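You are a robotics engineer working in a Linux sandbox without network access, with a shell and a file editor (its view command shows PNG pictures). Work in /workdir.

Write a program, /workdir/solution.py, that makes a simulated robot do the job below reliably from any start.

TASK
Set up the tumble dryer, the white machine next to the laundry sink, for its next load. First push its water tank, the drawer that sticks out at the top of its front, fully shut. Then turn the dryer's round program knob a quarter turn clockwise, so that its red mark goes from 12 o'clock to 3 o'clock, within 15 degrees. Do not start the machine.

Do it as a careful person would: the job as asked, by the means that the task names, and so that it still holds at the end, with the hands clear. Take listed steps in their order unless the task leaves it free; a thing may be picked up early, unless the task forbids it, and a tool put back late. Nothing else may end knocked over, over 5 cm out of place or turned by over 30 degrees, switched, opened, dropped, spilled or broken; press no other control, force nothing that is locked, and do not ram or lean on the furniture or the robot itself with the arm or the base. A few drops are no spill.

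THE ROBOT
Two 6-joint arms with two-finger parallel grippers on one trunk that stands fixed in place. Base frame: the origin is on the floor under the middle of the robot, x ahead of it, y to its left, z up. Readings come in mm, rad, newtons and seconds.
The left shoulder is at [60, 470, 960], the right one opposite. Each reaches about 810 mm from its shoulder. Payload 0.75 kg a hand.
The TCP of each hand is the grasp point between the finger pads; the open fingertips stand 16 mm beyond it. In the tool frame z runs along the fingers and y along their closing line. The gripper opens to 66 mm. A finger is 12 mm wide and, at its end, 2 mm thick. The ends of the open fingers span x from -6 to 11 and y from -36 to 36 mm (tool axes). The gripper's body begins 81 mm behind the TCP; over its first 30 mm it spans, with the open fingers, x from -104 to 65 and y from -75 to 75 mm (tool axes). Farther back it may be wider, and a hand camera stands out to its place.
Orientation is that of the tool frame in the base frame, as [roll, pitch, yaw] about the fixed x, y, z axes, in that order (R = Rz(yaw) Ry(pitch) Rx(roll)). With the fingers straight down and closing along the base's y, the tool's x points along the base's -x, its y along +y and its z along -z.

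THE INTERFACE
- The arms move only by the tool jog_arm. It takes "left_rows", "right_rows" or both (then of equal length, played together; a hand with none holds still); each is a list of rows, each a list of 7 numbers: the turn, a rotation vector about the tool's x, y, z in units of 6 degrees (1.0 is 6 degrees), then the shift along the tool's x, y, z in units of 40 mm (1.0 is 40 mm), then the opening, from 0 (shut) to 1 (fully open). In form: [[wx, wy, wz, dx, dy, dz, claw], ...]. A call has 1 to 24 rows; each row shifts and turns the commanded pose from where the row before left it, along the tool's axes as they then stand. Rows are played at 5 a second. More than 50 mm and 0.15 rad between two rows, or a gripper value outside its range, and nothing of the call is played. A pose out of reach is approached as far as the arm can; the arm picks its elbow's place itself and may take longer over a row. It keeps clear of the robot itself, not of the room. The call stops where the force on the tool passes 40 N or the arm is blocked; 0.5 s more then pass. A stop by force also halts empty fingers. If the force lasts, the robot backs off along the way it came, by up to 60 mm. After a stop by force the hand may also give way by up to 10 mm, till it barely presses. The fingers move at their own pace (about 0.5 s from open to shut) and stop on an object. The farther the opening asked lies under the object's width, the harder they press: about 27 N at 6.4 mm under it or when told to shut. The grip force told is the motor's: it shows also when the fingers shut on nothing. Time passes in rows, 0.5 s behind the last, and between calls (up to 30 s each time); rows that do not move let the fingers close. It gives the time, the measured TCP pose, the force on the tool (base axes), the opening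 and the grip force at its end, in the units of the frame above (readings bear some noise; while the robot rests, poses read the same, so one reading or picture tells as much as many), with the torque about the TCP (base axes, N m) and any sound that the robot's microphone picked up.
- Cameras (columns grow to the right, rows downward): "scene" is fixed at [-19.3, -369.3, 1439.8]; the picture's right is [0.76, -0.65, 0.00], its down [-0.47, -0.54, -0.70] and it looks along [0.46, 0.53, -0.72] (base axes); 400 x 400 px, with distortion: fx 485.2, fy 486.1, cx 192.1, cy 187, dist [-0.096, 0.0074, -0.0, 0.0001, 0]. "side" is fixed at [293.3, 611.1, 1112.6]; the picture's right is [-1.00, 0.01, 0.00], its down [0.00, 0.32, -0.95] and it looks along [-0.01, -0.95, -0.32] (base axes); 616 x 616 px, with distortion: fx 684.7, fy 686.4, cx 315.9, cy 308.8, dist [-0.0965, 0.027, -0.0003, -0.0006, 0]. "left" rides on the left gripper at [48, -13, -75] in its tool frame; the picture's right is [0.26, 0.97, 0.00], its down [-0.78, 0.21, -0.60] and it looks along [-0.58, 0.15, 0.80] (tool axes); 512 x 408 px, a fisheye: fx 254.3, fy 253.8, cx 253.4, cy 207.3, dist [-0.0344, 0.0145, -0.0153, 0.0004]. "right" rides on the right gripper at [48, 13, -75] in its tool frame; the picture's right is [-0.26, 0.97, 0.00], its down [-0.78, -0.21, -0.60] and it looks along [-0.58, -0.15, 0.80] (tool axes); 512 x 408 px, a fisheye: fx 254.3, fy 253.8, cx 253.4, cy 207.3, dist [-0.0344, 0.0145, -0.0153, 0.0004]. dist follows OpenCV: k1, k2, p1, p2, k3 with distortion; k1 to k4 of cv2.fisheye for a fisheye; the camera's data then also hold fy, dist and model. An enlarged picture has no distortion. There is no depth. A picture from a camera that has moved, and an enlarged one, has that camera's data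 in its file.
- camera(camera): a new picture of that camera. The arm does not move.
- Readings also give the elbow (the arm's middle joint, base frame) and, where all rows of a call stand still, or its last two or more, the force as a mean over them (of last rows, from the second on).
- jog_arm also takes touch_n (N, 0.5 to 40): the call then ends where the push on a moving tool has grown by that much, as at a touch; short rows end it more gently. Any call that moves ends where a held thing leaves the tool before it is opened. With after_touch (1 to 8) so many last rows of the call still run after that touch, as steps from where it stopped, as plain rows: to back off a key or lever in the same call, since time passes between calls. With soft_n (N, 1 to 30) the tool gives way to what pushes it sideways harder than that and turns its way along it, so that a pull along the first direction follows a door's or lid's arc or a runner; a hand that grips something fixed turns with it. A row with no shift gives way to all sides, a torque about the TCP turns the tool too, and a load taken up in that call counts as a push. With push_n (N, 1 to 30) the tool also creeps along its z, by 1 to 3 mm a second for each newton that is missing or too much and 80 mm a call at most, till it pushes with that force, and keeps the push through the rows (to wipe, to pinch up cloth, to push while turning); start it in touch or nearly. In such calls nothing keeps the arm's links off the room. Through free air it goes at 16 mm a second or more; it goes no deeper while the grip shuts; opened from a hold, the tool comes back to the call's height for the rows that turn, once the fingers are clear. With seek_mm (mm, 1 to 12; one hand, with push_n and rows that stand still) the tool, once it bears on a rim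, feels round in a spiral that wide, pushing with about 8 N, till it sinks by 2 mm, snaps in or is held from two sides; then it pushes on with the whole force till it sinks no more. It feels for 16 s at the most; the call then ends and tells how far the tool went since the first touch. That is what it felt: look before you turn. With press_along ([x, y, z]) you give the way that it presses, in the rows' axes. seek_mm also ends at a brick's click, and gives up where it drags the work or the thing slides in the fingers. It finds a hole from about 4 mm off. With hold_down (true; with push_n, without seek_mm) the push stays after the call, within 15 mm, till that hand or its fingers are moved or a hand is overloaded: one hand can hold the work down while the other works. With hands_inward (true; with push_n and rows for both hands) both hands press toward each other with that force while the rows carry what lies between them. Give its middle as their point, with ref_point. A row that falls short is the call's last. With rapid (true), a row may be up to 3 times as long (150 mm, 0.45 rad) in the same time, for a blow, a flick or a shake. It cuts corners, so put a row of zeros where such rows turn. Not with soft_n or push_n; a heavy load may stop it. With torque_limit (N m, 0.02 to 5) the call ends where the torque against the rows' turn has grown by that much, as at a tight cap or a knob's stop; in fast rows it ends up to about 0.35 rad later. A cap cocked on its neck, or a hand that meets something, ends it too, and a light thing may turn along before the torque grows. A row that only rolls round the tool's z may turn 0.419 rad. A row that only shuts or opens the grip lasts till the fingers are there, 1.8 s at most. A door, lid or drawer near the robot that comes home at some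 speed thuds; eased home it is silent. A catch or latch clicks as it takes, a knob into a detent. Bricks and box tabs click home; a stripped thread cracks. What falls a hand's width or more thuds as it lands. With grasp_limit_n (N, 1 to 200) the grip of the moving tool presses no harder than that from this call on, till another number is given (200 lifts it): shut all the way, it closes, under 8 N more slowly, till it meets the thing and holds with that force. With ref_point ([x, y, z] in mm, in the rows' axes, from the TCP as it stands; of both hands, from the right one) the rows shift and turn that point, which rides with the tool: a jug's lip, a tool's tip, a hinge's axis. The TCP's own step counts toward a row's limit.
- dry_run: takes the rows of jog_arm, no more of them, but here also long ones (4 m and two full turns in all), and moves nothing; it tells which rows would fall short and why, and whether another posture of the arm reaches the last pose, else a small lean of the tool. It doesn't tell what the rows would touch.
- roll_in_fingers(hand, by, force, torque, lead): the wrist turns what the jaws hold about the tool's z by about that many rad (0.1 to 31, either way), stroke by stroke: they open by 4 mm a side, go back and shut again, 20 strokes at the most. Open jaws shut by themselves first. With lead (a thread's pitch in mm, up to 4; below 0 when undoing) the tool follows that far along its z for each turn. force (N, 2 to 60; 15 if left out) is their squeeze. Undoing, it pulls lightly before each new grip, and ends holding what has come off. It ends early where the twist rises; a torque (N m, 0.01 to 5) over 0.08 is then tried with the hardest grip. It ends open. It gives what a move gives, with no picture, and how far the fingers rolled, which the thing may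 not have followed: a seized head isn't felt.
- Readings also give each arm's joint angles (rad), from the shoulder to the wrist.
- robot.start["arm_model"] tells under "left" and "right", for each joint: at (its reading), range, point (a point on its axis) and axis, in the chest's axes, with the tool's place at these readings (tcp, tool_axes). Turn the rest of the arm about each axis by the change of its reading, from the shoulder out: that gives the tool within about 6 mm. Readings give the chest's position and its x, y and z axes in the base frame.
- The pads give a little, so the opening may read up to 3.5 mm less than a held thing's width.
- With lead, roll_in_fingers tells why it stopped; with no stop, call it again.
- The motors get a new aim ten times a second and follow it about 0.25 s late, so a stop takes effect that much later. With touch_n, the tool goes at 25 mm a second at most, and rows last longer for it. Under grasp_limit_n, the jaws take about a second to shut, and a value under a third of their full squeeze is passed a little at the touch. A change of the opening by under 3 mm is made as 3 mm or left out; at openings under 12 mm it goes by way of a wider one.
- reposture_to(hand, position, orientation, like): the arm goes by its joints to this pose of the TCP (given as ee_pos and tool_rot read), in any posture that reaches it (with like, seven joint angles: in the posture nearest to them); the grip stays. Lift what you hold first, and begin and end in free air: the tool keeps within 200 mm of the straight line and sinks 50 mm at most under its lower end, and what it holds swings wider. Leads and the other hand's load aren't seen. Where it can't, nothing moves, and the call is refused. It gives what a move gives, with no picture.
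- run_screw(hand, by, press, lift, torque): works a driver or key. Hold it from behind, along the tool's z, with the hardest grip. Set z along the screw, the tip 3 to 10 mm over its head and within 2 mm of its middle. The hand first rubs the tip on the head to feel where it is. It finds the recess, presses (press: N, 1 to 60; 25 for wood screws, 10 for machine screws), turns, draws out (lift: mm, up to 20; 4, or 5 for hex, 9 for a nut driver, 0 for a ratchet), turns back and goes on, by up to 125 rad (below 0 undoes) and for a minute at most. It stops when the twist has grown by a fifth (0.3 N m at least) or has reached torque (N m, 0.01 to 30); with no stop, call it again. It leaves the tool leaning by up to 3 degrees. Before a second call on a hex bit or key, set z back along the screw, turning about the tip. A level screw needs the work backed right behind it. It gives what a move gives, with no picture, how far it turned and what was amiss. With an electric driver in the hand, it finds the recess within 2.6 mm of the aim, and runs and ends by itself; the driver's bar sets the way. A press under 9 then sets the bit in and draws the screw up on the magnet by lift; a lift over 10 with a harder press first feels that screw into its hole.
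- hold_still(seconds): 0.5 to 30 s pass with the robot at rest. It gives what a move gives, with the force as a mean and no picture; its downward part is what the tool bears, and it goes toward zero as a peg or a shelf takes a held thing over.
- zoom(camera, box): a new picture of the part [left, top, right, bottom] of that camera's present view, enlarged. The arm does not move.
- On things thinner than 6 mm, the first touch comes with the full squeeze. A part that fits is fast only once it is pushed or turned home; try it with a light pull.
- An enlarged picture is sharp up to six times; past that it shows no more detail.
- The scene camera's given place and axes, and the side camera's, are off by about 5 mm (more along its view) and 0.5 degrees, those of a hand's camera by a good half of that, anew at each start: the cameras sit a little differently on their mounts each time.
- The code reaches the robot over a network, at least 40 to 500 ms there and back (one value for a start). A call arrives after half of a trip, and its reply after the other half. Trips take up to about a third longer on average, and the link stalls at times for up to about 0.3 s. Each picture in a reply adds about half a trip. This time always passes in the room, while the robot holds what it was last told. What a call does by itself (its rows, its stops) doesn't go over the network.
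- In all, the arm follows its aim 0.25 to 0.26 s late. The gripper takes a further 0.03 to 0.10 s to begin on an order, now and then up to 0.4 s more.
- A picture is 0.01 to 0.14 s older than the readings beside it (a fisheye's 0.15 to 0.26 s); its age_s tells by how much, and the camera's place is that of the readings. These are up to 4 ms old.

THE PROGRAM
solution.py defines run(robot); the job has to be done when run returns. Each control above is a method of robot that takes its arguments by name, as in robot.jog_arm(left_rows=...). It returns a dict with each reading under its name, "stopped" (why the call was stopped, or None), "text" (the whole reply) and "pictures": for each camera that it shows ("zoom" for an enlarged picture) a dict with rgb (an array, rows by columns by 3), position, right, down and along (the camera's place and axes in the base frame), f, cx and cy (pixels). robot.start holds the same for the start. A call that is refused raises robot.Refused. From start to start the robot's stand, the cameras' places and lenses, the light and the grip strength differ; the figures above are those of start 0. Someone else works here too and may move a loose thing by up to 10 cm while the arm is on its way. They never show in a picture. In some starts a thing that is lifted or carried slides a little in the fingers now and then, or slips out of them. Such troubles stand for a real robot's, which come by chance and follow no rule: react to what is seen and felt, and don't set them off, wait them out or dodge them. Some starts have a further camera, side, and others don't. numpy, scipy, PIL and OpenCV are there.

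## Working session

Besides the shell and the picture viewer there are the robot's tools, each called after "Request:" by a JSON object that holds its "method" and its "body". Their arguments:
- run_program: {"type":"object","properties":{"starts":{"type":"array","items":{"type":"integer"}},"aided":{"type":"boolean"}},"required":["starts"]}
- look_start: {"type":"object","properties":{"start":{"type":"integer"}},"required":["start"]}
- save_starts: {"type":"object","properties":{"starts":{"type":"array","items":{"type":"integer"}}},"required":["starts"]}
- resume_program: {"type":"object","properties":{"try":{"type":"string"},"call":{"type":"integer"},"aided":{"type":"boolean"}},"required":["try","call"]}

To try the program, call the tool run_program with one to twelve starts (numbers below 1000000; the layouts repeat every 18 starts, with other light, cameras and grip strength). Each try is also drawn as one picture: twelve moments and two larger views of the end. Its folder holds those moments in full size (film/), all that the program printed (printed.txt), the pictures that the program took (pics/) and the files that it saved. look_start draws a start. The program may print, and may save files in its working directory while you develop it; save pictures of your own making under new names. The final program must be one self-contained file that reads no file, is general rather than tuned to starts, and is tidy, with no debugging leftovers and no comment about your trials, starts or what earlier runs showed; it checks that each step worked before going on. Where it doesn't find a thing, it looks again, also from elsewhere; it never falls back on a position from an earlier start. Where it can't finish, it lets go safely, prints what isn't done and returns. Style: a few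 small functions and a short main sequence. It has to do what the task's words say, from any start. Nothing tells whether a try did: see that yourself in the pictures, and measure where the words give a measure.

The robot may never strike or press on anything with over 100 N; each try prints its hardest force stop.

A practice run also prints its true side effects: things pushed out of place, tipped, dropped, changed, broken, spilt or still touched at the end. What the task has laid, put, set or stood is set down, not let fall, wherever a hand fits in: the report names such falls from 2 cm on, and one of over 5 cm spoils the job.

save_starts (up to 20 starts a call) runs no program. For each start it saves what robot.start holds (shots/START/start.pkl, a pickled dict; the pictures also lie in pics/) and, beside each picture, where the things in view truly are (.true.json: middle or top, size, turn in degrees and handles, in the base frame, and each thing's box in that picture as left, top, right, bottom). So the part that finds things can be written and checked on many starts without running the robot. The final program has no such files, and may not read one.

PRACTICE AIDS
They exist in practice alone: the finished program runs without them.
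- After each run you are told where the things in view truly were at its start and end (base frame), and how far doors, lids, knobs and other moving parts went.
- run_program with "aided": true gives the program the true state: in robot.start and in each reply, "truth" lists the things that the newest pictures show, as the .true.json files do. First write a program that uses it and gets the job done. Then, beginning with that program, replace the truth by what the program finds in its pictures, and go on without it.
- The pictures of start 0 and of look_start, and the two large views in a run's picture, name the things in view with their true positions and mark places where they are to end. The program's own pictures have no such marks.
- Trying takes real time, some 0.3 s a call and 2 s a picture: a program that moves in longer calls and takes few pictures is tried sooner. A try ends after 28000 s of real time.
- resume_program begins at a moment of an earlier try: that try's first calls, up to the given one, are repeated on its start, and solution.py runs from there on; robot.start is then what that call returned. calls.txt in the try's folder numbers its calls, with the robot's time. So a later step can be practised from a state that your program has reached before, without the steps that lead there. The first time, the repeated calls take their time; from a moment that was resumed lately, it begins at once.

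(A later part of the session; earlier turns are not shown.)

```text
truly, at the start (base frame, mm): tumble dryer water tank middle [395.0, 30.0, 768.0], slid to 120.0 (shut 0.0, open 200.0); tumble dryer program dial middle [429.0, -154.0, 776.0], turned to -0.0 degrees (shut 0.0, open 315.0); lint brush middle [462.0, -356.0, 864.0], turned -87.0 degrees; first yellow clothespin arm middle [495.0, -183.0, 855.0], turned to -0.0 degrees (shut 0.0, open 19.0); clothespin middle [504.0, -179.0, 855.0], turned 14.0 degrees; tumble dryer power button middle [434.0, -309.0, 760.0], slid to -0.0 (shut 0.0, open 2.0); washing machine start button middle [463.0, 200.0, 760.0], slid to -0.0 (shut 0.0, open 2.0); first red clothespin arm middle [573.0, -200.0, 855.0], turned to -0.0 degrees (shut 0.0, open 19.0); clothespin middle [575.0, -190.0, 855.0], turned 69.0 degrees; laundry pod middle [574.0, 231.0, 863.0], turned -91.0 degrees; tumble dryer start button middle [432.0, -414.0, 760.0], slid to -0.0 (shut 0.0, open 2.0); laundry pod middle [575.0, 275.0, 863.0], turned -99.0 degrees; laundry pod middle [618.0, 230.0, 863.0], turned -99.0 degrees; washing machine power button middle [465.0, 305.0, 760.0], slid to -0.0 (shut 0.0, open 2.0); laundry pod middle [619.0, 274.0, 863.0], turned -83.0 degrees; clothespin middle [658.0, -213.0, 855.0], turned 124.0 degrees
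truly, at the end (base frame, mm): tumble dryer water tank middle [515.0, 28.0, 768.0], slid to -0.0 (shut 0.0, open 200.0); tumble dryer program dial middle [429.0, -154.0, 776.0], turned to 89.8 degrees (shut 0.0, open 315.0); lint brush middle [462.0, -356.0, 864.0], turned -87.0 degrees; tumble dryer power button middle [434.0, -309.0, 760.0], slid to -0.0 (shut 0.0, open 2.0); first yellow clothespin arm middle [495.0, -183.0, 855.0], turned to -0.0 degrees (shut 0.0, open 19.0); clothespin middle [504.0, -179.0, 855.0], turned 14.0 degrees; washing machine start button middle [463.0, 200.0, 760.0], slid to -0.0 (shut 0.0, open 2.0); tumble dryer start button middle [432.0, -414.0, 760.0], slid to -0.0 (shut 0.0, open 2.0); washing machine power button middle [465.0, 305.0, 760.0], slid to -0.0 (shut 0.0, open 2.0); laundry pod middle [574.0, 231.0, 863.0], turned -91.0 degrees; laundry pod middle [575.0, 275.0, 863.0], turned -99.0 degrees; first red clothespin arm middle [573.0, -200.0, 855.0], turned to -0.0 degrees (shut 0.0, open 19.0); clothespin middle [575.0, -190.0, 855.0], turned 69.0 degrees; laundry pod middle [618.0, 230.0, 863.0], turned -99.0 degrees; laundry pod middle [619.0, 274.0, 863.0], turned -83.0 degrees; pod dish middle [641.0, 252.0, 859.0], turned -91.0 degrees
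truly, parts that move: tumble dryer water tank slides from 0 (shut) to 200 (open) mm: 120 at the start, -0 to 120 on the way, -0 at the end; tumble dryer program dial turns from 0 (shut) to 315 (open) degrees: -0 at the start, -0 to 89.8 on the way, 89.8 at the end; first yellow clothespin arm turns from 0 (shut) to 19 (open) degrees: -0 at the start, -0 to -0 on the way, -0 at the end; tumble dryer power button slides from 0 (shut) to 2 (open) mm: -0 at the start, -0 to -0 on the way, -0 at the end; washing machine start button slides from 0 (shut) to 2 (open) mm: -0 at the start, -0 to -0 on the way, -0 at the end; first red clothespin arm turns from 0 (shut) to 19 (open) degrees: -0 at the start, -0 to -0 on the way, -0 at the end; tumble dryer start button slides from 0 (shut) to 2 (open) mm: -0 at the start, -0 to -0 on the way, -0 at the end; washing machine power button slides from 0 (shut) to 2 (open) mm: -0 at the start, -0 to -0 on the way, -0 at the end
The tank is shut and the knob's mark is at 3 o'clock.

start 25209: the program ran to its end; ended at 68 s after 31 calls; force stops 0; side effects: none; picture: runs/010_start25209/film.png
truly, at the start (base frame, mm): tumble dryer water tank middle [471.0, 35.0, 768.0], slid to 120.0 (shut 0.0, open 200.0); tumble dryer program dial middle [492.0, -151.0, 776.0], turned to -0.0 degrees (shut 0.0, open 315.0); first yellow clothespin arm middle [556.0, -184.0, 855.0], turned to -0.0 degrees (shut 0.0, open 19.0); clothespin middle [566.0, -181.0, 855.0], turned 10.0 degrees; lint brush middle [512.0, -354.0, 864.0], turned -91.0 degrees; tumble dryer power button middle [487.0, -306.0, 760.0], slid to -0.0 (shut 0.0, open 2.0); first red clothespin arm middle [633.0, -207.0, 855.0], turned to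 -0.0 degrees (shut 0.0, open 19.0); clothespin middle [636.0, -197.0, 855.0], turned 65.0 degrees; washing machine start button middle [550.0, 200.0, 760.0], slid to -0.0 (shut 0.0, open 2.0); tumble dryer start button middle [478.0, -411.0, 760.0], slid to -0.0 (shut 0.0, open 2.0); laundry pod middle [663.0, 224.0, 863.0], turned -95.0 degrees; clothespin middle [718.0, -225.0, 855.0], turned 120.0 degrees; first blue clothespin arm middle [724.0, -233.0, 855.0], turned to -0.0 degrees (shut 0.0, open 19.0); washing machine power button middle [559.0, 305.0, 760.0], slid to -0.0 (shut 0.0, open 2.0); laundry pod middle [667.0, 268.0, 863.0], turned -103.0 degrees; washcloth middle [710.0, -26.0, 853.0], its own corners [[597.0, 86.0, 853.0], [596.0, -132.0, 853.0], [816.0, -134.0, 853.0], [818.0, 84.0, 853.0]], 100% lying open
truly, at the end (base frame, mm): tumble dryer water tank middle [590.0, 25.0, 768.0], slid to -0.0 (shut 0.0, open 200.0); tumble dryer program dial middle [492.0, -151.0, 776.0], turned to 89.7 degrees (shut 0.0, open 315.0); lint brush middle [512.0, -354.0, 864.0], turned -91.0 degrees; tumble dryer power button middle [487.0, -306.0, 760.0], slid to -0.0 (shut 0.0, open 2.0); first yellow clothespin arm middle [556.0, -184.0, 855.0], turned to -0.0 degrees (shut 0.0, open 19.0); tumble dryer start button middle [478.0, -411.0, 760.0], slid to -0.0 (shut 0.0, open 2.0); clothespin middle [566.0, -181.0, 855.0], turned 10.0 degrees; washing machine start button middle [550.0, 200.0, 760.0], slid to -0.0 (shut 0.0, open 2.0); washing machine power button middle [559.0, 305.0, 760.0], slid to -0.0 (shut 0.0, open 2.0); first red clothespin arm middle [633.0, -207.0, 855.0], turned to -0.0 degrees (shut 0.0, open 19.0); clothespin middle [636.0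, -197.0, 855.0], turned 65.0 degrees; laundry pod middle [663.0, 224.0, 863.0], turned -95.0 degrees; laundry pod middle [667.0, 268.0, 863.0], turned -103.0 degrees; laundry pod middle [707.0, 220.0, 863.0], turned -103.0 degrees; washing machine program dial middle [565.0, 460.0, 776.0], turned to -0.0 degrees (shut 0.0, open 315.0); laundry pod middle [711.0, 264.0, 863.0], turned -87.0 degrees
truly, parts that move: tumble dryer water tank slides from 0 (shut) to 200 (open) mm: 120 at the start, -0 to 120 on the way, -0 at the end; tumble dryer program dial turns from 0 (shut) to 315 (open) degrees: -0 at the start, -0 to 89.7 on the way, 89.7 at the end; first yellow clothespin arm turns from 0 (shut) to 19 (open) degrees: -0 at the start, -0 to -0 on the way, -0 at the end; tumble dryer power button slides from 0 (shut) to 2 (open) mm: -0 at the start, -0 to -0 on the way, -0 at the end; first red clothespin arm turns from 0 (shut) to 19 (open) degrees: -0 at the start, -0 to -0 on the way, -0 at the end; washing machine start button slides from 0 (shut) to 2 (open) mm: -0 at the start, -0 to -0 on the way, -0 at the end; tumble dryer start button slides from 0 (shut) to 2 (open) mm: -0 at the start, -0 to -0 on the way, -0 at the end; first blue clothespin arm turns from 0 (shut) to 19 (open) degrees: -0 at the start, -0 to -0 on the way, -0 at the end
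The tank is shut and the knob's mark is at 3 o'clock.

start 27013: the program ran to its end; ended at 59 s after 31 calls; force stops 0; side effects: none; picture: runs/010_start27013/film.png
truly, at the start (base frame, mm): tumble dryer water tank middle [397.0, -6.0, 768.0], slid to 120.0 (shut 0.0, open 200.0); tumble dryer program dial middle [429.0, -190.0, 776.0], turned to -0.0 degrees (shut 0.0, open 315.0); first yellow clothespin arm middle [494.0, -220.0, 855.0], turned to -0.0 degrees (shut 0.0, open 19.0); lint brush middle [459.0, -392.0, 864.0], turned -88.0 degrees; clothespin middle [503.0, -216.0, 855.0], turned 13.0 degrees; tumble dryer power button middle [432.0, -345.0, 760.0], slid to -0.0 (shut 0.0, open 2.0); first red clothespin arm middle [572.0, -238.0, 855.0], turned to -0.0 degrees (shut 0.0, open 19.0); clothespin middle [574.0, -228.0, 855.0], turned 68.0 degrees; washing machine start button middle [468.0, 164.0, 760.0], slid to -0.0 (shut 0.0, open 2.0); laundry pod middle [579.0, 193.0, 863.0], turned -92.0 degrees; tumble dryer start button middle [428.0, -450.0, 760.0], slid to -0.0 (shut 0.0, open 2.0); clothespin middle [657.0, -252.0, 855.0], turned 123.0 degrees; laundry pod middle [581.0, 237.0, 863.0], turned -100.0 degrees; first blue clothespin arm middle [664.0, -260.0, 855.0], turned to -0.0 degrees (shut 0.0, open 19.0); laundry pod middle [623.0, 192.0, 863.0], turned -100.0 degrees; washcloth middle [640.0, -53.0, 853.0], its own corners [[521.0, 52.0, 853.0], [532.0, -165.0, 853.0], [751.0, -156.0, 853.0], [741.0, 62.0, 853.0]], 100% lying open
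truly, at the end (base frame, mm): tumble dryer water tank middle [517.0, -10.0, 768.0], slid to -0.0 (shut 0.0, open 200.0); tumble dryer program dial middle [429.0, -190.0, 776.0], turned to 89.6 degrees (shut 0.0, open 315.0); lint brush middle [459.0, -392.0, 864.0], turned -88.0 degrees; first yellow clothespin arm middle [494.0, -220.0, 855.0], turned to -0.0 degrees (shut 0.0, open 19.0); clothespin middle [503.0, -216.0, 855.0], turned 13.0 degrees; tumble dryer power button middle [432.0, -345.0, 760.0], slid to -0.0 (shut 0.0, open 2.0); washing machine start button middle [468.0, 164.0, 760.0], slid to -0.0 (shut 0.0, open 2.0); washing machine power button middle [472.0, 269.0, 760.0], slid to -0.0 (shut 0.0, open 2.0); tumble dryer start button middle [428.0, -450.0, 760.0], slid to -0.0 (shut 0.0, open 2.0); laundry pod middle [579.0, 193.0, 863.0], turned -92.0 degrees; laundry pod middle [581.0, 237.0, 863.0], turned -100.0 degrees; first red clothespin arm middle [572.0, -238.0, 855.0], turned to -0.0 degrees (shut 0.0, open 19.0); clothespin middle [574.0, -228.0, 855.0], turned 68.0 degrees; washing machine program dial middle [468.0, 424.0, 776.0], turned to -0.0 degrees (shut 0.0, open 315.0); laundry pod middle [623.0, 192.0, 863.0], turned -100.0 degrees; laundry pod middle [625.0, 236.0, 863.0], turned -84.0 degrees
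truly, parts that move: tumble dryer water tank slides from 0 (shut) to 200 (open) mm: 120 at the start, -0 to 120 on the way, -0 at the end; tumble dryer program dial turns from 0 (shut) to 315 (open) degrees: -0 at the start, -0 to 89.6 on the way, 89.6 at the end; first yellow clothespin arm turns from 0 (shut) to 19 (open) degrees: -0 at the start, -0 to -0 on the way, -0 at the end; tumble dryer power button slides from 0 (shut) to 2 (open) mm: -0 at the start, -0 to -0 on the way, -0 at the end; first red clothespin arm turns from 0 (shut) to 19 (open) degrees: -0 at the start, -0 to -0 on the way, -0 at the end; washing machine start button slides from 0 (shut) to 2 (open) mm: -0 at the start, -0 to -0 on the way, -0 at the end; tumble dryer start button slides from 0 (shut) to 2 (open) mm: -0 at the start, -0 to -0 on the way, -0 at the end; first blue clothespin arm turns from 0 (shut) to 19 (open) degrees: -0 at the start, -0 to -0 on the way, -0 at the end
The tank is shut and the knob's mark is at 3 o'clock.

start 28814: the program ran to its end; ended at 74 s after 31 calls; force stops 0; side effects: none; picture: runs/010_start28814/film.png
truly, at the start (base frame, mm): tumble dryer water tank middle [404.0, 94.0, 768.0], slid to 120.0 (shut 0.0, open 200.0); tumble dryer program dial middle [460.0, -84.0, 776.0], turned to -0.0 degrees (shut 0.0, open 315.0); lint brush middle [516.0, -281.0, 864.0], turned -80.0 degrees; first yellow clothespin arm middle [528.0, -105.0, 855.0], turned to -0.0 degrees (shut 0.0, open 19.0); clothespin middle [537.0, -100.0, 855.0], turned 20.0 degrees; tumble dryer power button middle [483.0, -238.0, 760.0], slid to -0.0 (shut 0.0, open 2.0); laundry pod middle [559.0, 315.0, 863.0], turned -84.0 degrees;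 washing machine start button middle [452.0, 272.0, 760.0], slid to -0.0 (shut 0.0, open 2.0); first red clothespin arm middle [608.0, -113.0, 855.0], turned to -0.0 degrees (shut 0.0, open 19.0); clothespin middle [609.0, -103.0, 855.0], turned 75.0 degrees; laundry pod middle [554.0, 359.0, 863.0], turned -92.0 degrees; laundry pod middle [602.0, 320.0, 863.0], turned -92.0 degrees; tumble dryer start button middle [494.0, -342.0, 760.0], slid to -0.0 (shut 0.0, open 2.0); washing machine power button middle [442.0, 376.0, 760.0], slid to -0.0 (shut 0.0, open 2.0); laundry pod middle [598.0, 364.0, 863.0], turned -76.0 degrees; washcloth middle [651.0, 79.0, 853.0], its own corners [[519.0, 168.0, 853.0], [558.0, -46.0, 853.0], [775.0, -8.0, 853.0], [736.0, 207.0, 853.0]], 100% lying open
truly, at the end (base frame, mm): tumble dryer water tank middle [524.0, 106.0, 768.0], slid to -0.0 (shut 0.0, open 200.0); tumble dryer program dial middle [460.0, -84.0, 776.0], turned to 89.9 degrees (shut 0.0, open 315.0); lint brush middle [516.0, -281.0, 864.0], turned -80.0 degrees; washing machine start button middle [452.0, 272.0, 760.0], slid to -0.0 (shut 0.0, open 2.0); tumble dryer power button middle [483.0, -238.0, 760.0], slid to -0.0 (shut 0.0, open 2.0); tumble dryer start button middle [494.0, -342.0, 760.0], slid to -0.0 (shut 0.0, open 2.0); laundry pod middle [559.0, 315.0, 863.0], turned -84.0 degrees; washing machine power button middle [442.0, 376.0, 760.0], slid to -0.0 (shut 0.0, open 2.0); laundry pod middle [554.0, 359.0, 863.0], turned -92.0 degrees; first yellow clothespin arm middle [528.0, -105.0, 855.0], turned to -0.0 degrees (shut 0.0, open 19.0); clothespin middle [537.0, -100.0, 855.0], turned 20.0 degrees; laundry pod middle [602.0, 320.0, 863.0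], turned -92.0 degrees; laundry pod middle [598.0, 364.0, 863.0], turned -76.0 degrees; pod dish middle [622.0, 344.0, 859.0], turned -84.0 degrees; laundry pod middle [646.0, 324.0, 863.0], turned -76.0 degrees; washcloth middle [651.0, 79.0, 853.0], its own corners [[519.0, 168.0, 853.0], [558.0, -46.0, 853.0], [775.0, -8.0, 853.0], [736.0, 207.0, 853.0]], 100% lying open
truly, parts that move: tumble dryer water tank slides from 0 (shut) to 200 (open) mm: 120 at the start, -0 to 120 on the way, -0 at the end; tumble dryer program dial turns from 0 (shut) to 315 (open) degrees: -0 at the start, -0 to 89.9 on the way, 89.9 at the end; first yellow clothespin arm turns from 0 (shut) to 19 (open) degrees: -0 at the start, -0 to -0 on the way, -0 at the end; tumble dryer power button slides from 0 (shut) to 2 (open) mm: -0 at the start, -0 to -0 on the way, -0 at the end; washing machine start button slides from 0 (shut) to 2 (open) mm: -0 at the start, -0 to -0 on the way, -0 at the end; first red clothespin arm turns from 0 (shut) to 19 (open) degrees: -0 at the start, -0 to -0 on the way, -0 at the end; tumble dryer start button slides from 0 (shut) to 2 (open) mm: -0 at the start, -0 to -0 on the way, -0 at the end; washing machine power button slides from 0 (shut) to 2 (open) mm: -0 at the start, -0 to -0 on the way, -0 at the end
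The tank is shut and the knob's mark is at 3 o'clock.

start 30615: the program ran to its end; ended at 65 s after 31 calls; force stops 0; side effects: none; picture: runs/010_start30615/film.png
truly, at the start (base frame, mm): tumble dryer water tank middle [427.0, -26.0, 768.0], slid to 120.0 (shut 0.0, open 200.0); tumble dryer program dial middle [445.0, -212.0, 776.0], turned to -0.0 degrees (shut 0.0, open 315.0); lint brush middle [461.0, -416.0, 864.0], turned -92.0 degrees; first yellow clothespin arm middle [508.0, -247.0, 855.0], turned to -0.0 degrees (shut 0.0, open 19.0); clothespin middle [518.0, -243.0, 855.0], turned 9.0 degrees; first red clothespin arm middle [585.0, -271.0, 855.0], turned to -0.0 degrees (shut 0.0, open 19.0); clothespin middle [588.0, -261.0, 855.0], turned 64.0 degrees; tumble dryer power button middle [437.0, -367.0, 760.0], slid to -0.0 (shut 0.0, open 2.0); clothespin middle [669.0, -291.0, 855.0], turned 119.0 degrees; washing machine start button middle [511.0, 138.0, 760.0], slid to -0.0 (shut 0.0, open 2.0); first blue clothespin arm middle [676.0, -299.0, 855.0], turned to -0.0 degrees (shut 0.0, open 19.0); tumble dryer start button middle [426.0, -472.0, 760.0], slid to -0.0 (shut 0.0, open 2.0); laundry pod middle [624.0, 159.0, 863.0], turned -96.0 degrees; washcloth middle [666.0, -91.0, 853.0], its own corners [[555.0, 23.0, 853.0], [550.0, -195.0, 853.0], [770.0, -201.0, 853.0], [775.0, 16.0, 853.0]], 100% lying open; laundry pod middle [628.0, 203.0, 863.0], turned -104.0 degrees; washing machine power button middle [522.0, 242.0, 760.0], slid to -0.0 (shut 0.0, open 2.0)
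truly, at the end (base frame, mm): tumble dryer water tank middle [547.0, -39.0, 768.0], slid to -0.0 (shut 0.0, open 200.0); tumble dryer program dial middle [445.0, -212.0, 776.0], turned to 90.5 degrees (shut 0.0, open 315.0); lint brush middle [461.0, -416.0, 864.0], turned -92.0 degrees; first yellow clothespin arm middle [508.0, -247.0, 855.0], turned to -0.0 degrees (shut 0.0, open 19.0); clothespin middle [518.0, -243.0, 855.0], turned 9.0 degrees; tumble dryer power button middle [437.0, -367.0, 760.0], slid to -0.0 (shut 0.0, open 2.0); tumble dryer start button middle [426.0, -472.0, 760.0], slid to -0.0 (shut 0.0, open 2.0); washing machine start button middle [511.0, 138.0, 760.0], slid to -0.0 (shut 0.0, open 2.0); washing machine power button middle [522.0, 242.0, 760.0], slid to -0.0 (shut 0.0, open 2.0); first red clothespin arm middle [585.0, -271.0, 855.0], turned to -0.0 degrees (shut 0.0, open 19.0); clothespin middle [588.0, -261.0, 855.0], turned 64.0 degrees; laundry pod middle [624.0, 159.0, 863.0], turned -96.0 degrees; laundry pod middle [628.0, 203.0, 863.0], turned -104.0 degrees; washing machine program dial middle [530.0, 397.0, 776.0], turned to -0.0 degrees (shut 0.0, open 315.0); laundry pod middle [667.0, 154.0, 863.0], turned -104.0 degrees; laundry pod middle [672.0, 198.0, 863.0], turned -88.0 degrees
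truly, parts that move: tumble dryer water tank slides from 0 (shut) to 200 (open) mm: 120 at the start, -0 to 120 on the way, -0 at the end; tumble dryer program dial turns from 0 (shut) to 315 (open) degrees: -0 at the start, -0 to 90.5 on the way, 90.5 at the end; first yellow clothespin arm turns from 0 (shut) to 19 (open) degrees: -0 at the start, -0 to -0 on the way, -0 at the end; first red clothespin arm turns from 0 (shut) to 19 (open) degrees: -0 at the start, -0 to -0 on the way, -0 at the end; tumble dryer power button slides from 0 (shut) to 2 (open) mm: -0 at the start, -0 to -0 on the way, -0 at the end; washing machine start button slides from 0 (shut) to 2 (open) mm: -0 at the start, -0 to -0 on the way, -0 at the end; first blue clothespin arm turns from 0 (shut) to 19 (open) degrees: -0 at the start, -0 to -0 on the way, -0 at the end; tumble dryer start button slides from 0 (shut) to 2 (open) mm: -0 at the start, -0 to -0 on the way, -0 at the end
The tank is shut and the knob's mark is at 3 o'clock.

start 32416: the program ran to its end; ended at 62 s after 31 calls; force stops 0; side effects: none; picture: runs/010_start32416/film.png
truly, at the start (base frame, mm): tumble dryer water tank middle [432.0, 47.0, 768.0], slid to 120.0 (shut 0.0, open 200.0); tumble dryer program dial middle [468.0, -137.0, 776.0], turned to -0.0 degrees (shut 0.0, open 315.0); lint brush middle [503.0, -338.0, 864.0], turned -87.0 degrees; first yellow clothespin arm middle [534.0, -165.0, 855.0], turned to -0.0 degrees (shut 0.0, open 19.0); clothespin middle [543.0, -161.0, 855.0], turned 14.0 degrees; tumble dryer power button middle [474.0, -292.0, 760.0], slid to -0.0 (shut 0.0, open 2.0); first red clothespin arm middle [612.0, -182.0, 855.0], turned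 to -0.0 degrees (shut 0.0, open 19.0); clothespin middle [614.0, -172.0, 855.0], turned 69.0 degrees; washing machine start button middle [500.0, 218.0, 760.0], slid to -0.0 (shut 0.0, open 2.0); clothespin middle [698.0, -194.0, 855.0], turned 124.0 degrees; first blue clothespin arm middle [705.0, -201.0, 855.0], turned to -0.0 degrees (shut 0.0, open 19.0); laundry pod middle [611.0, 250.0, 863.0], turned -91.0 degrees; laundry pod middle [611.0, 294.0, 863.0], turned -99.0 degrees; washing machine power button middle [501.0, 323.0, 760.0], slid to -0.0 (shut 0.0, open 2.0); laundry pod middle [655.0, 249.0, 863.0], turned -99.0 degrees; laundry pod middle [655.0, 293.0, 863.0], turned -83.0 degrees
truly, at the end (base frame, mm): tumble dryer water tank middle [552.0, 46.0, 768.0], slid to -0.0 (shut 0.0, open 200.0); tumble dryer program dial middle [468.0, -137.0, 776.0], turned to 89.4 degrees (shut 0.0, open 315.0); lint brush middle [503.0, -338.0, 864.0], turned -87.0 degrees; tumble dryer power button middle [474.0, -292.0, 760.0], slid to -0.0 (shut 0.0, open 2.0); tumble dryer start button middle [473.0, -397.0, 760.0], slid to -0.0 (shut 0.0, open 2.0); washing machine start button middle [500.0, 218.0, 760.0], slid to -0.0 (shut 0.0, open 2.0); first yellow clothespin arm middle [534.0, -165.0, 855.0], turned to -0.0 degrees (shut 0.0, open 19.0); clothespin middle [543.0, -161.0, 855.0], turned 14.0 degrees; washing machine power button middle [501.0, 323.0, 760.0], slid to -0.0 (shut 0.0, open 2.0); laundry pod middle [611.0, 250.0, 863.0], turned -91.0 degrees; laundry pod middle [611.0, 294.0, 863.0], turned -99.0 degrees; first red clothespin arm middle [612.0, -182.0, 855.0], turned to -0.0 degrees (shut 0.0, open 19.0); clothespin middle [614.0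, -172.0, 855.0], turned 69.0 degrees; laundry pod middle [655.0, 249.0, 863.0], turned -99.0 degrees; laundry pod middle [655.0, 293.0, 863.0], turned -83.0 degrees; washing machine program dial middle [495.0, 478.0, 776.0], turned to -0.0 degrees (shut 0.0, open 315.0)
truly, parts that move: tumble dryer water tank slides from 0 (shut) to 200 (open) mm: 120 at the start, -0 to 120 on the way, -0 at the end; tumble dryer program dial turns from 0 (shut) to 315 (open) degrees: -0 at the start, -0 to 89.4 on the way, 89.4 at the end; first yellow clothespin arm turns from 0 (shut) to 19 (open) degrees: -0 at the start, -0 to -0 on the way, -0 at the end; tumble dryer power button slides from 0 (shut) to 2 (open) mm: -0 at the start, -0 to -0 on the way, -0 at the end; first red clothespin arm turns from 0 (shut) to 19 (open) degrees: -0 at the start, -0 to -0 on the way, -0 at the end; washing machine start button slides from 0 (shut) to 2 (open) mm: -0 at the start, -0 to -0 on the way, -0 at the end; first blue clothespin arm turns from 0 (shut) to 19 (open) degrees: -0 at the start, -0 to -0 on the way, -0 at the end; washing machine power button slides from 0 (shut) to 2 (open) mm: -0 at the start, -0 to -0 on the way, -0 at the end
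The tank is shut and the knob's mark is at 3 o'clock.

start 34217: the program ran to its end; ended at 61 s after 31 calls; force stops 0; side effects: none; picture: runs/010_start34217/film.png
truly, at the start (base frame, mm): tumble dryer water tank middle [416.0, 17.0, 768.0], slid to 120.0 (shut 0.0, open 200.0); tumble dryer program dial middle [438.0, -169.0, 776.0], turned to -0.0 degrees (shut 0.0, open 315.0); lint brush middle [458.0, -372.0, 864.0], turned -91.0 degrees; first yellow clothespin arm middle [502.0, -202.0, 855.0], turned to -0.0 degrees (shut 0.0, open 19.0); clothespin middle [512.0, -199.0, 855.0], turned 10.0 degrees; tumble dryer power button middle [434.0, -324.0, 760.0], slid to -0.0 (shut 0.0, open 2.0); first red clothespin arm middle [579.0, -224.0, 855.0], turned to -0.0 degrees (shut 0.0, open 19.0); tumble dryer start button middle [425.0, -429.0, 760.0], slid to -0.0 (shut 0.0, open 2.0); clothespin middle [582.0, -215.0, 855.0], turned 65.0 degrees; clothespin middle [664.0, -242.0, 855.0], turned 120.0 degrees; first blue clothespin arm middle [670.0, -250.0, 855.0], turned to -0.0 degrees (shut 0.0, open 19.0); lint screen middle [745.0, -390.0, 930.0], turned -95.0 degrees; washing machine start button middle [496.0, 183.0, 760.0], slid to -0.0 (shut 0.0, open 2.0); laundry pod middle [608.0, 206.0, 863.0], turned -95.0 degrees; laundry pod middle [612.0, 250.0, 863.0], turned -103.0 degrees; laundry pod middle [652.0, 203.0, 863.0], turned -103.0 degrees
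truly, at the end (base frame, mm): tumble dryer water tank middle [536.0, 7.0, 768.0], slid to -0.0 (shut 0.0, open 200.0); tumble dryer program dial middle [438.0, -169.0, 776.0], turned to 89.5 degrees (shut 0.0, open 315.0); lint brush middle [458.0, -372.0, 864.0], turned -91.0 degrees; tumble dryer power button middle [434.0, -324.0, 760.0], slid to -0.0 (shut 0.0, open 2.0); first yellow clothespin arm middle [502.0, -202.0, 855.0], turned to -0.0 degrees (shut 0.0, open 19.0); clothespin middle [512.0, -199.0, 855.0], turned 10.0 degrees; tumble dryer start button middle [425.0, -429.0, 760.0], slid to -0.0 (shut 0.0, open 2.0); washing machine start button middle [496.0, 183.0, 760.0], slid to -0.0 (shut 0.0, open 2.0); washing machine power button middle [504.0, 287.0, 760.0], slid to -0.0 (shut 0.0, open 2.0); first red clothespin arm middle [579.0, -224.0, 855.0], turned to -0.0 degrees (shut 0.0, open 19.0); clothespin middle [582.0, -215.0, 855.0], turned 65.0 degrees; laundry pod middle [612.0, 250.0, 863.0], turned -103.0 degrees; laundry pod middle [652.0, 203.0, 863.0], turned -103.0 degrees; laundry pod middle [656.0, 246.0, 863.0], turned -87.0 degrees; washing machine program dial middle [509.0, 442.0, 776.0], turned to -0.0 degrees (shut 0.0, open 315.0); clothespin middle [664.0, -242.0, 855.0], turned 120.0 degrees
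truly, parts that move: tumble dryer water tank slides from 0 (shut) to 200 (open) mm: 120 at the start, -0 to 120 on the way, -0 at the end; tumble dryer program dial turns from 0 (shut) to 315 (open) degrees: -0 at the start, -0 to 89.5 on the way, 89.5 at the end; first yellow clothespin arm turns from 0 (shut) to 19 (open) degrees: -0 at the start, -0 to -0 on the way, -0 at the end; tumble dryer power button slides from 0 (shut) to 2 (open) mm: -0 at the start, -0 to -0 on the way, -0 at the end; first red clothespin arm turns from 0 (shut) to 19 (open) degrees: -0 at the start, -0 to -0 on the way, -0 at the end; tumble dryer start button slides from 0 (shut) to 2 (open) mm: -0 at the start, -0 to -0 on the way, -0 at the end; first blue clothespin arm turns from 0 (shut) to 19 (open) degrees: -0 at the start, -0 to -0 on the way, -0 at the end; washing machine start button slides from 0 (shut) to 2 (open) mm: -0 at the start, -0 to -0 on the way, -0 at the end
The tank is shut and the knob's mark is at 3 o'clock.

start 36001: the program ran to its end; ended at 60 s after 31 calls; force stops 0; side effects: none; picture: runs/010_start36001/film.png
truly, at the start (base frame, mm): tumble dryer water tank middle [431.0, 50.0, 768.0], slid to 120.0 (shut 0.0, open 200.0); tumble dryer program dial middle [487.0, -129.0, 776.0], turned to -0.0 degrees (shut 0.0, open 315.0); first yellow clothespin arm middle [556.0, -150.0, 855.0], turned to -0.0 degrees (shut 0.0, open 19.0); washing machine start button middle [479.0, 227.0, 760.0], slid to -0.0 (shut 0.0, open 2.0); clothespin middle [564.0, -144.0, 855.0], turned 21.0 degrees; lint brush middle [544.0, -325.0, 864.0], turned -80.0 degrees; laundry pod middle [585.0, 271.0, 863.0], turned -84.0 degrees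; laundry pod middle [580.0, 315.0, 863.0], turned -92.0 degrees; washing machine power button middle [468.0, 332.0, 760.0], slid to -0.0 (shut 0.0, open 2.0); laundry pod middle [629.0, 276.0, 863.0], turned -92.0 degrees; first red clothespin arm middle [636.0, -157.0, 855.0], turned to -0.0 degrees (shut 0.0, open 19.0); clothespin middle [636.0, -147.0, 855.0], turned 75.0 degrees; laundry pod middle [624.0, 320.0, 863.0], turned -76.0 degrees; washcloth middle [678.0, 35.0, 853.0], its own corners [[546.0, 124.0, 853.0], [585.0, -90.0, 853.0], [802.0, -51.0, 853.0], [763.0, 163.0, 853.0]], 100% lying open; pod dish middle [648.0, 300.0, 859.0], turned -84.0 degrees; laundry pod middle [673.0, 280.0, 863.0], turned -76.0 degrees
truly, at the end (base frame, mm): tumble dryer water tank middle [550.0, 62.0, 768.0], slid to -0.0 (shut 0.0, open 200.0); tumble dryer program dial middle [487.0, -129.0, 776.0], turned to 89.6 degrees (shut 0.0, open 315.0); lint brush middle [544.0, -325.0, 864.0], turned -80.0 degrees; washing machine start button middle [479.0, 227.0, 760.0], slid to -0.0 (shut 0.0, open 2.0); washing machine power button middle [468.0, 332.0, 760.0], slid to -0.0 (shut 0.0, open 2.0); tumble dryer power button middle [511.0, -282.0, 760.0], slid to -0.0 (shut 0.0, open 2.0); laundry pod middle [585.0, 271.0, 863.0], turned -84.0 degrees; laundry pod middle [580.0, 315.0, 863.0], turned -92.0 degrees; first yellow clothespin arm middle [556.0, -150.0, 855.0], turned to -0.0 degrees (shut 0.0, open 19.0); tumble dryer start button middle [521.0, -387.0, 760.0], slid to -0.0 (shut 0.0, open 2.0); clothespin middle [564.0, -144.0, 855.0], turned 21.0 degrees; laundry pod middle [629.0, 276.0, 863.0], turned -92.0 degrees; laundry pod middle [624.0, 320.0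, 863.0], turned -76.0 degrees; washing machine program dial middle [444.0, 485.0, 776.0], turned to -0.0 degrees (shut 0.0, open 315.0); pod dish middle [648.0, 300.0, 859.0], turned -84.0 degrees; first red clothespin arm middle [636.0, -157.0, 855.0], turned to -0.0 degrees (shut 0.0, open 19.0)
truly, parts that move: tumble dryer water tank slides from 0 (shut) to 200 (open) mm: 120 at the start, -0 to 120 on the way, -0 at the end; tumble dryer program dial turns from 0 (shut) to 315 (open) degrees: -0 at the start, -0 to 89.6 on the way, 89.6 at the end; first yellow clothespin arm turns from 0 (shut) to 19 (open) degrees: -0 at the start, -0 to -0 on the way, -0 at the end; washing machine start button slides from 0 (shut) to 2 (open) mm: -0 at the start, -0 to -0 on the way, -0 at the end; washing machine power button slides from 0 (shut) to 2 (open) mm: -0 at the start, -0 to -0 on the way, -0 at the end; first red clothespin arm turns from 0 (shut) to 19 (open) degrees: -0 at the start, -0 to -0 on the way, -0 at the end; tumble dryer start button slides from 0 (shut) to 2 (open) mm: -0 at the start, -0 to -0 on the way, -0 at the end; tumble dryer power button slides from 0 (shut) to 2 (open) mm: -0 at the start, -0 to -0 on the way, -0 at the end
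The tank is shut and the knob's mark is at 3 o'clock.

start 37802: the program ran to its end; ended at 62 s after 31 calls; force stops 0; side effects: none; picture: runs/010_start37802/film.png
truly, at the start (base frame, mm): tumble dryer water tank middle [432.0, 80.0, 768.0], slid to 120.0 (shut 0.0, open 200.0); tumble dryer program dial middle [482.0, -100.0, 776.0], turned to -0.0 degrees (shut 0.0, open 315.0); first yellow clothespin arm middle [550.0, -123.0, 855.0], turned to -0.0 degrees (shut 0.0, open 19.0); clothespin middle [558.0, -119.0, 855.0], turned 19.0 degrees; lint brush middle [532.0, -298.0, 864.0], turned -82.0 degrees; washing machine start button middle [485.0, 256.0, 760.0], slid to -0.0 (shut 0.0, open 2.0); tumble dryer power button middle [500.0, -254.0, 760.0], slid to -0.0 (shut 0.0, open 2.0); first red clothespin arm middle [629.0, -134.0, 855.0], turned to -0.0 degrees (shut 0.0, open 19.0); clothespin middle [630.0, -124.0, 855.0], turned 74.0 degrees; laundry pod middle [593.0, 296.0, 863.0], turned -86.0 degrees; laundry pod middle [590.0, 340.0, 863.0], turned -94.0 degrees; laundry pod middle [637.0, 299.0, 863.0], turned -94.0 degrees; tumble dryer start button middle [508.0, -359.0, 760.0], slid to -0.0 (shut 0.0, open 2.0); laundry pod middle [634.0, 343.0, 863.0], turned -78.0 degrees; pod dish middle [657.0, 323.0, 859.0], turned -86.0 degrees; washcloth middle [678.0, 57.0, 853.0], its own corners [[549.0, 150.0, 853.0], [582.0, -65.0, 853.0], [799.0, -33.0, 853.0], [767.0, 182.0, 853.0]], 100% lying open
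truly, at the end (base frame, mm): tumble dryer water tank middle [551.0, 88.0, 768.0], slid to -0.0 (shut 0.0, open 200.0); tumble dryer program dial middle [482.0, -100.0, 776.0], turned to 89.5 degrees (shut 0.0, open 315.0); lint brush middle [532.0, -298.0, 864.0], turned -82.0 degrees; washing machine start button middle [485.0, 256.0, 760.0], slid to -0.0 (shut 0.0, open 2.0); tumble dryer power button middle [500.0, -254.0, 760.0], slid to -0.0 (shut 0.0, open 2.0); tumble dryer start button middle [508.0, -359.0, 760.0], slid to -0.0 (shut 0.0, open 2.0); first yellow clothespin arm middle [550.0, -123.0, 855.0], turned to -0.0 degrees (shut 0.0, open 19.0); washing machine power button middle [478.0, 360.0, 760.0], slid to -0.0 (shut 0.0, open 2.0); laundry pod middle [593.0, 296.0, 863.0], turned -86.0 degrees; clothespin middle [558.0, -119.0, 855.0], turned 19.0 degrees; laundry pod middle [590.0, 340.0, 863.0], turned -94.0 degrees; laundry pod middle [637.0, 299.0, 863.0], turned -94.0 degrees; laundry pod middle [634.0, 343.0, 863.0], turned -78.0 degrees; first red clothespin arm middle [629.0, -134.0, 855.0], turned to -0.0 degrees (shut 0.0, open 19.0); clothespin middle [630.0, -124.0, 855.0], turned 74.0 degrees; pod dish middle [657.0, 323.0, 859.0], turned -86.0 degrees
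truly, parts that move: tumble dryer water tank slides from 0 (shut) to 200 (open) mm: 120 at the start, -0 to 120 on the way, -0 at the end; tumble dryer program dial turns from 0 (shut) to 315 (open) degrees: -0 at the start, -0 to 89.5 on the way, 89.5 at the end; first yellow clothespin arm turns from 0 (shut) to 19 (open) degrees: -0 at the start, -0 to -0 on the way, -0 at the end; washing machine start button slides from 0 (shut) to 2 (open) mm: -0 at the start, -0 to -0 on the way, -0 at the end; tumble dryer power button slides from 0 (shut) to 2 (open) mm: -0 at the start, -0 to -0 on the way, -0 at the end; first red clothespin arm turns from 0 (shut) to 19 (open) degrees: -0 at the start, -0 to -0 on the way, -0 at the end; tumble dryer start button slides from 0 (shut) to 2 (open) mm: -0 at the start, -0 to -0 on the way, -0 at the end; washing machine power button slides from 0 (shut) to 2 (open) mm: -0 at the start, -0 to -0 on the way, -0 at the end
The tank is shut and the knob's mark is at 3 o'clock.
```

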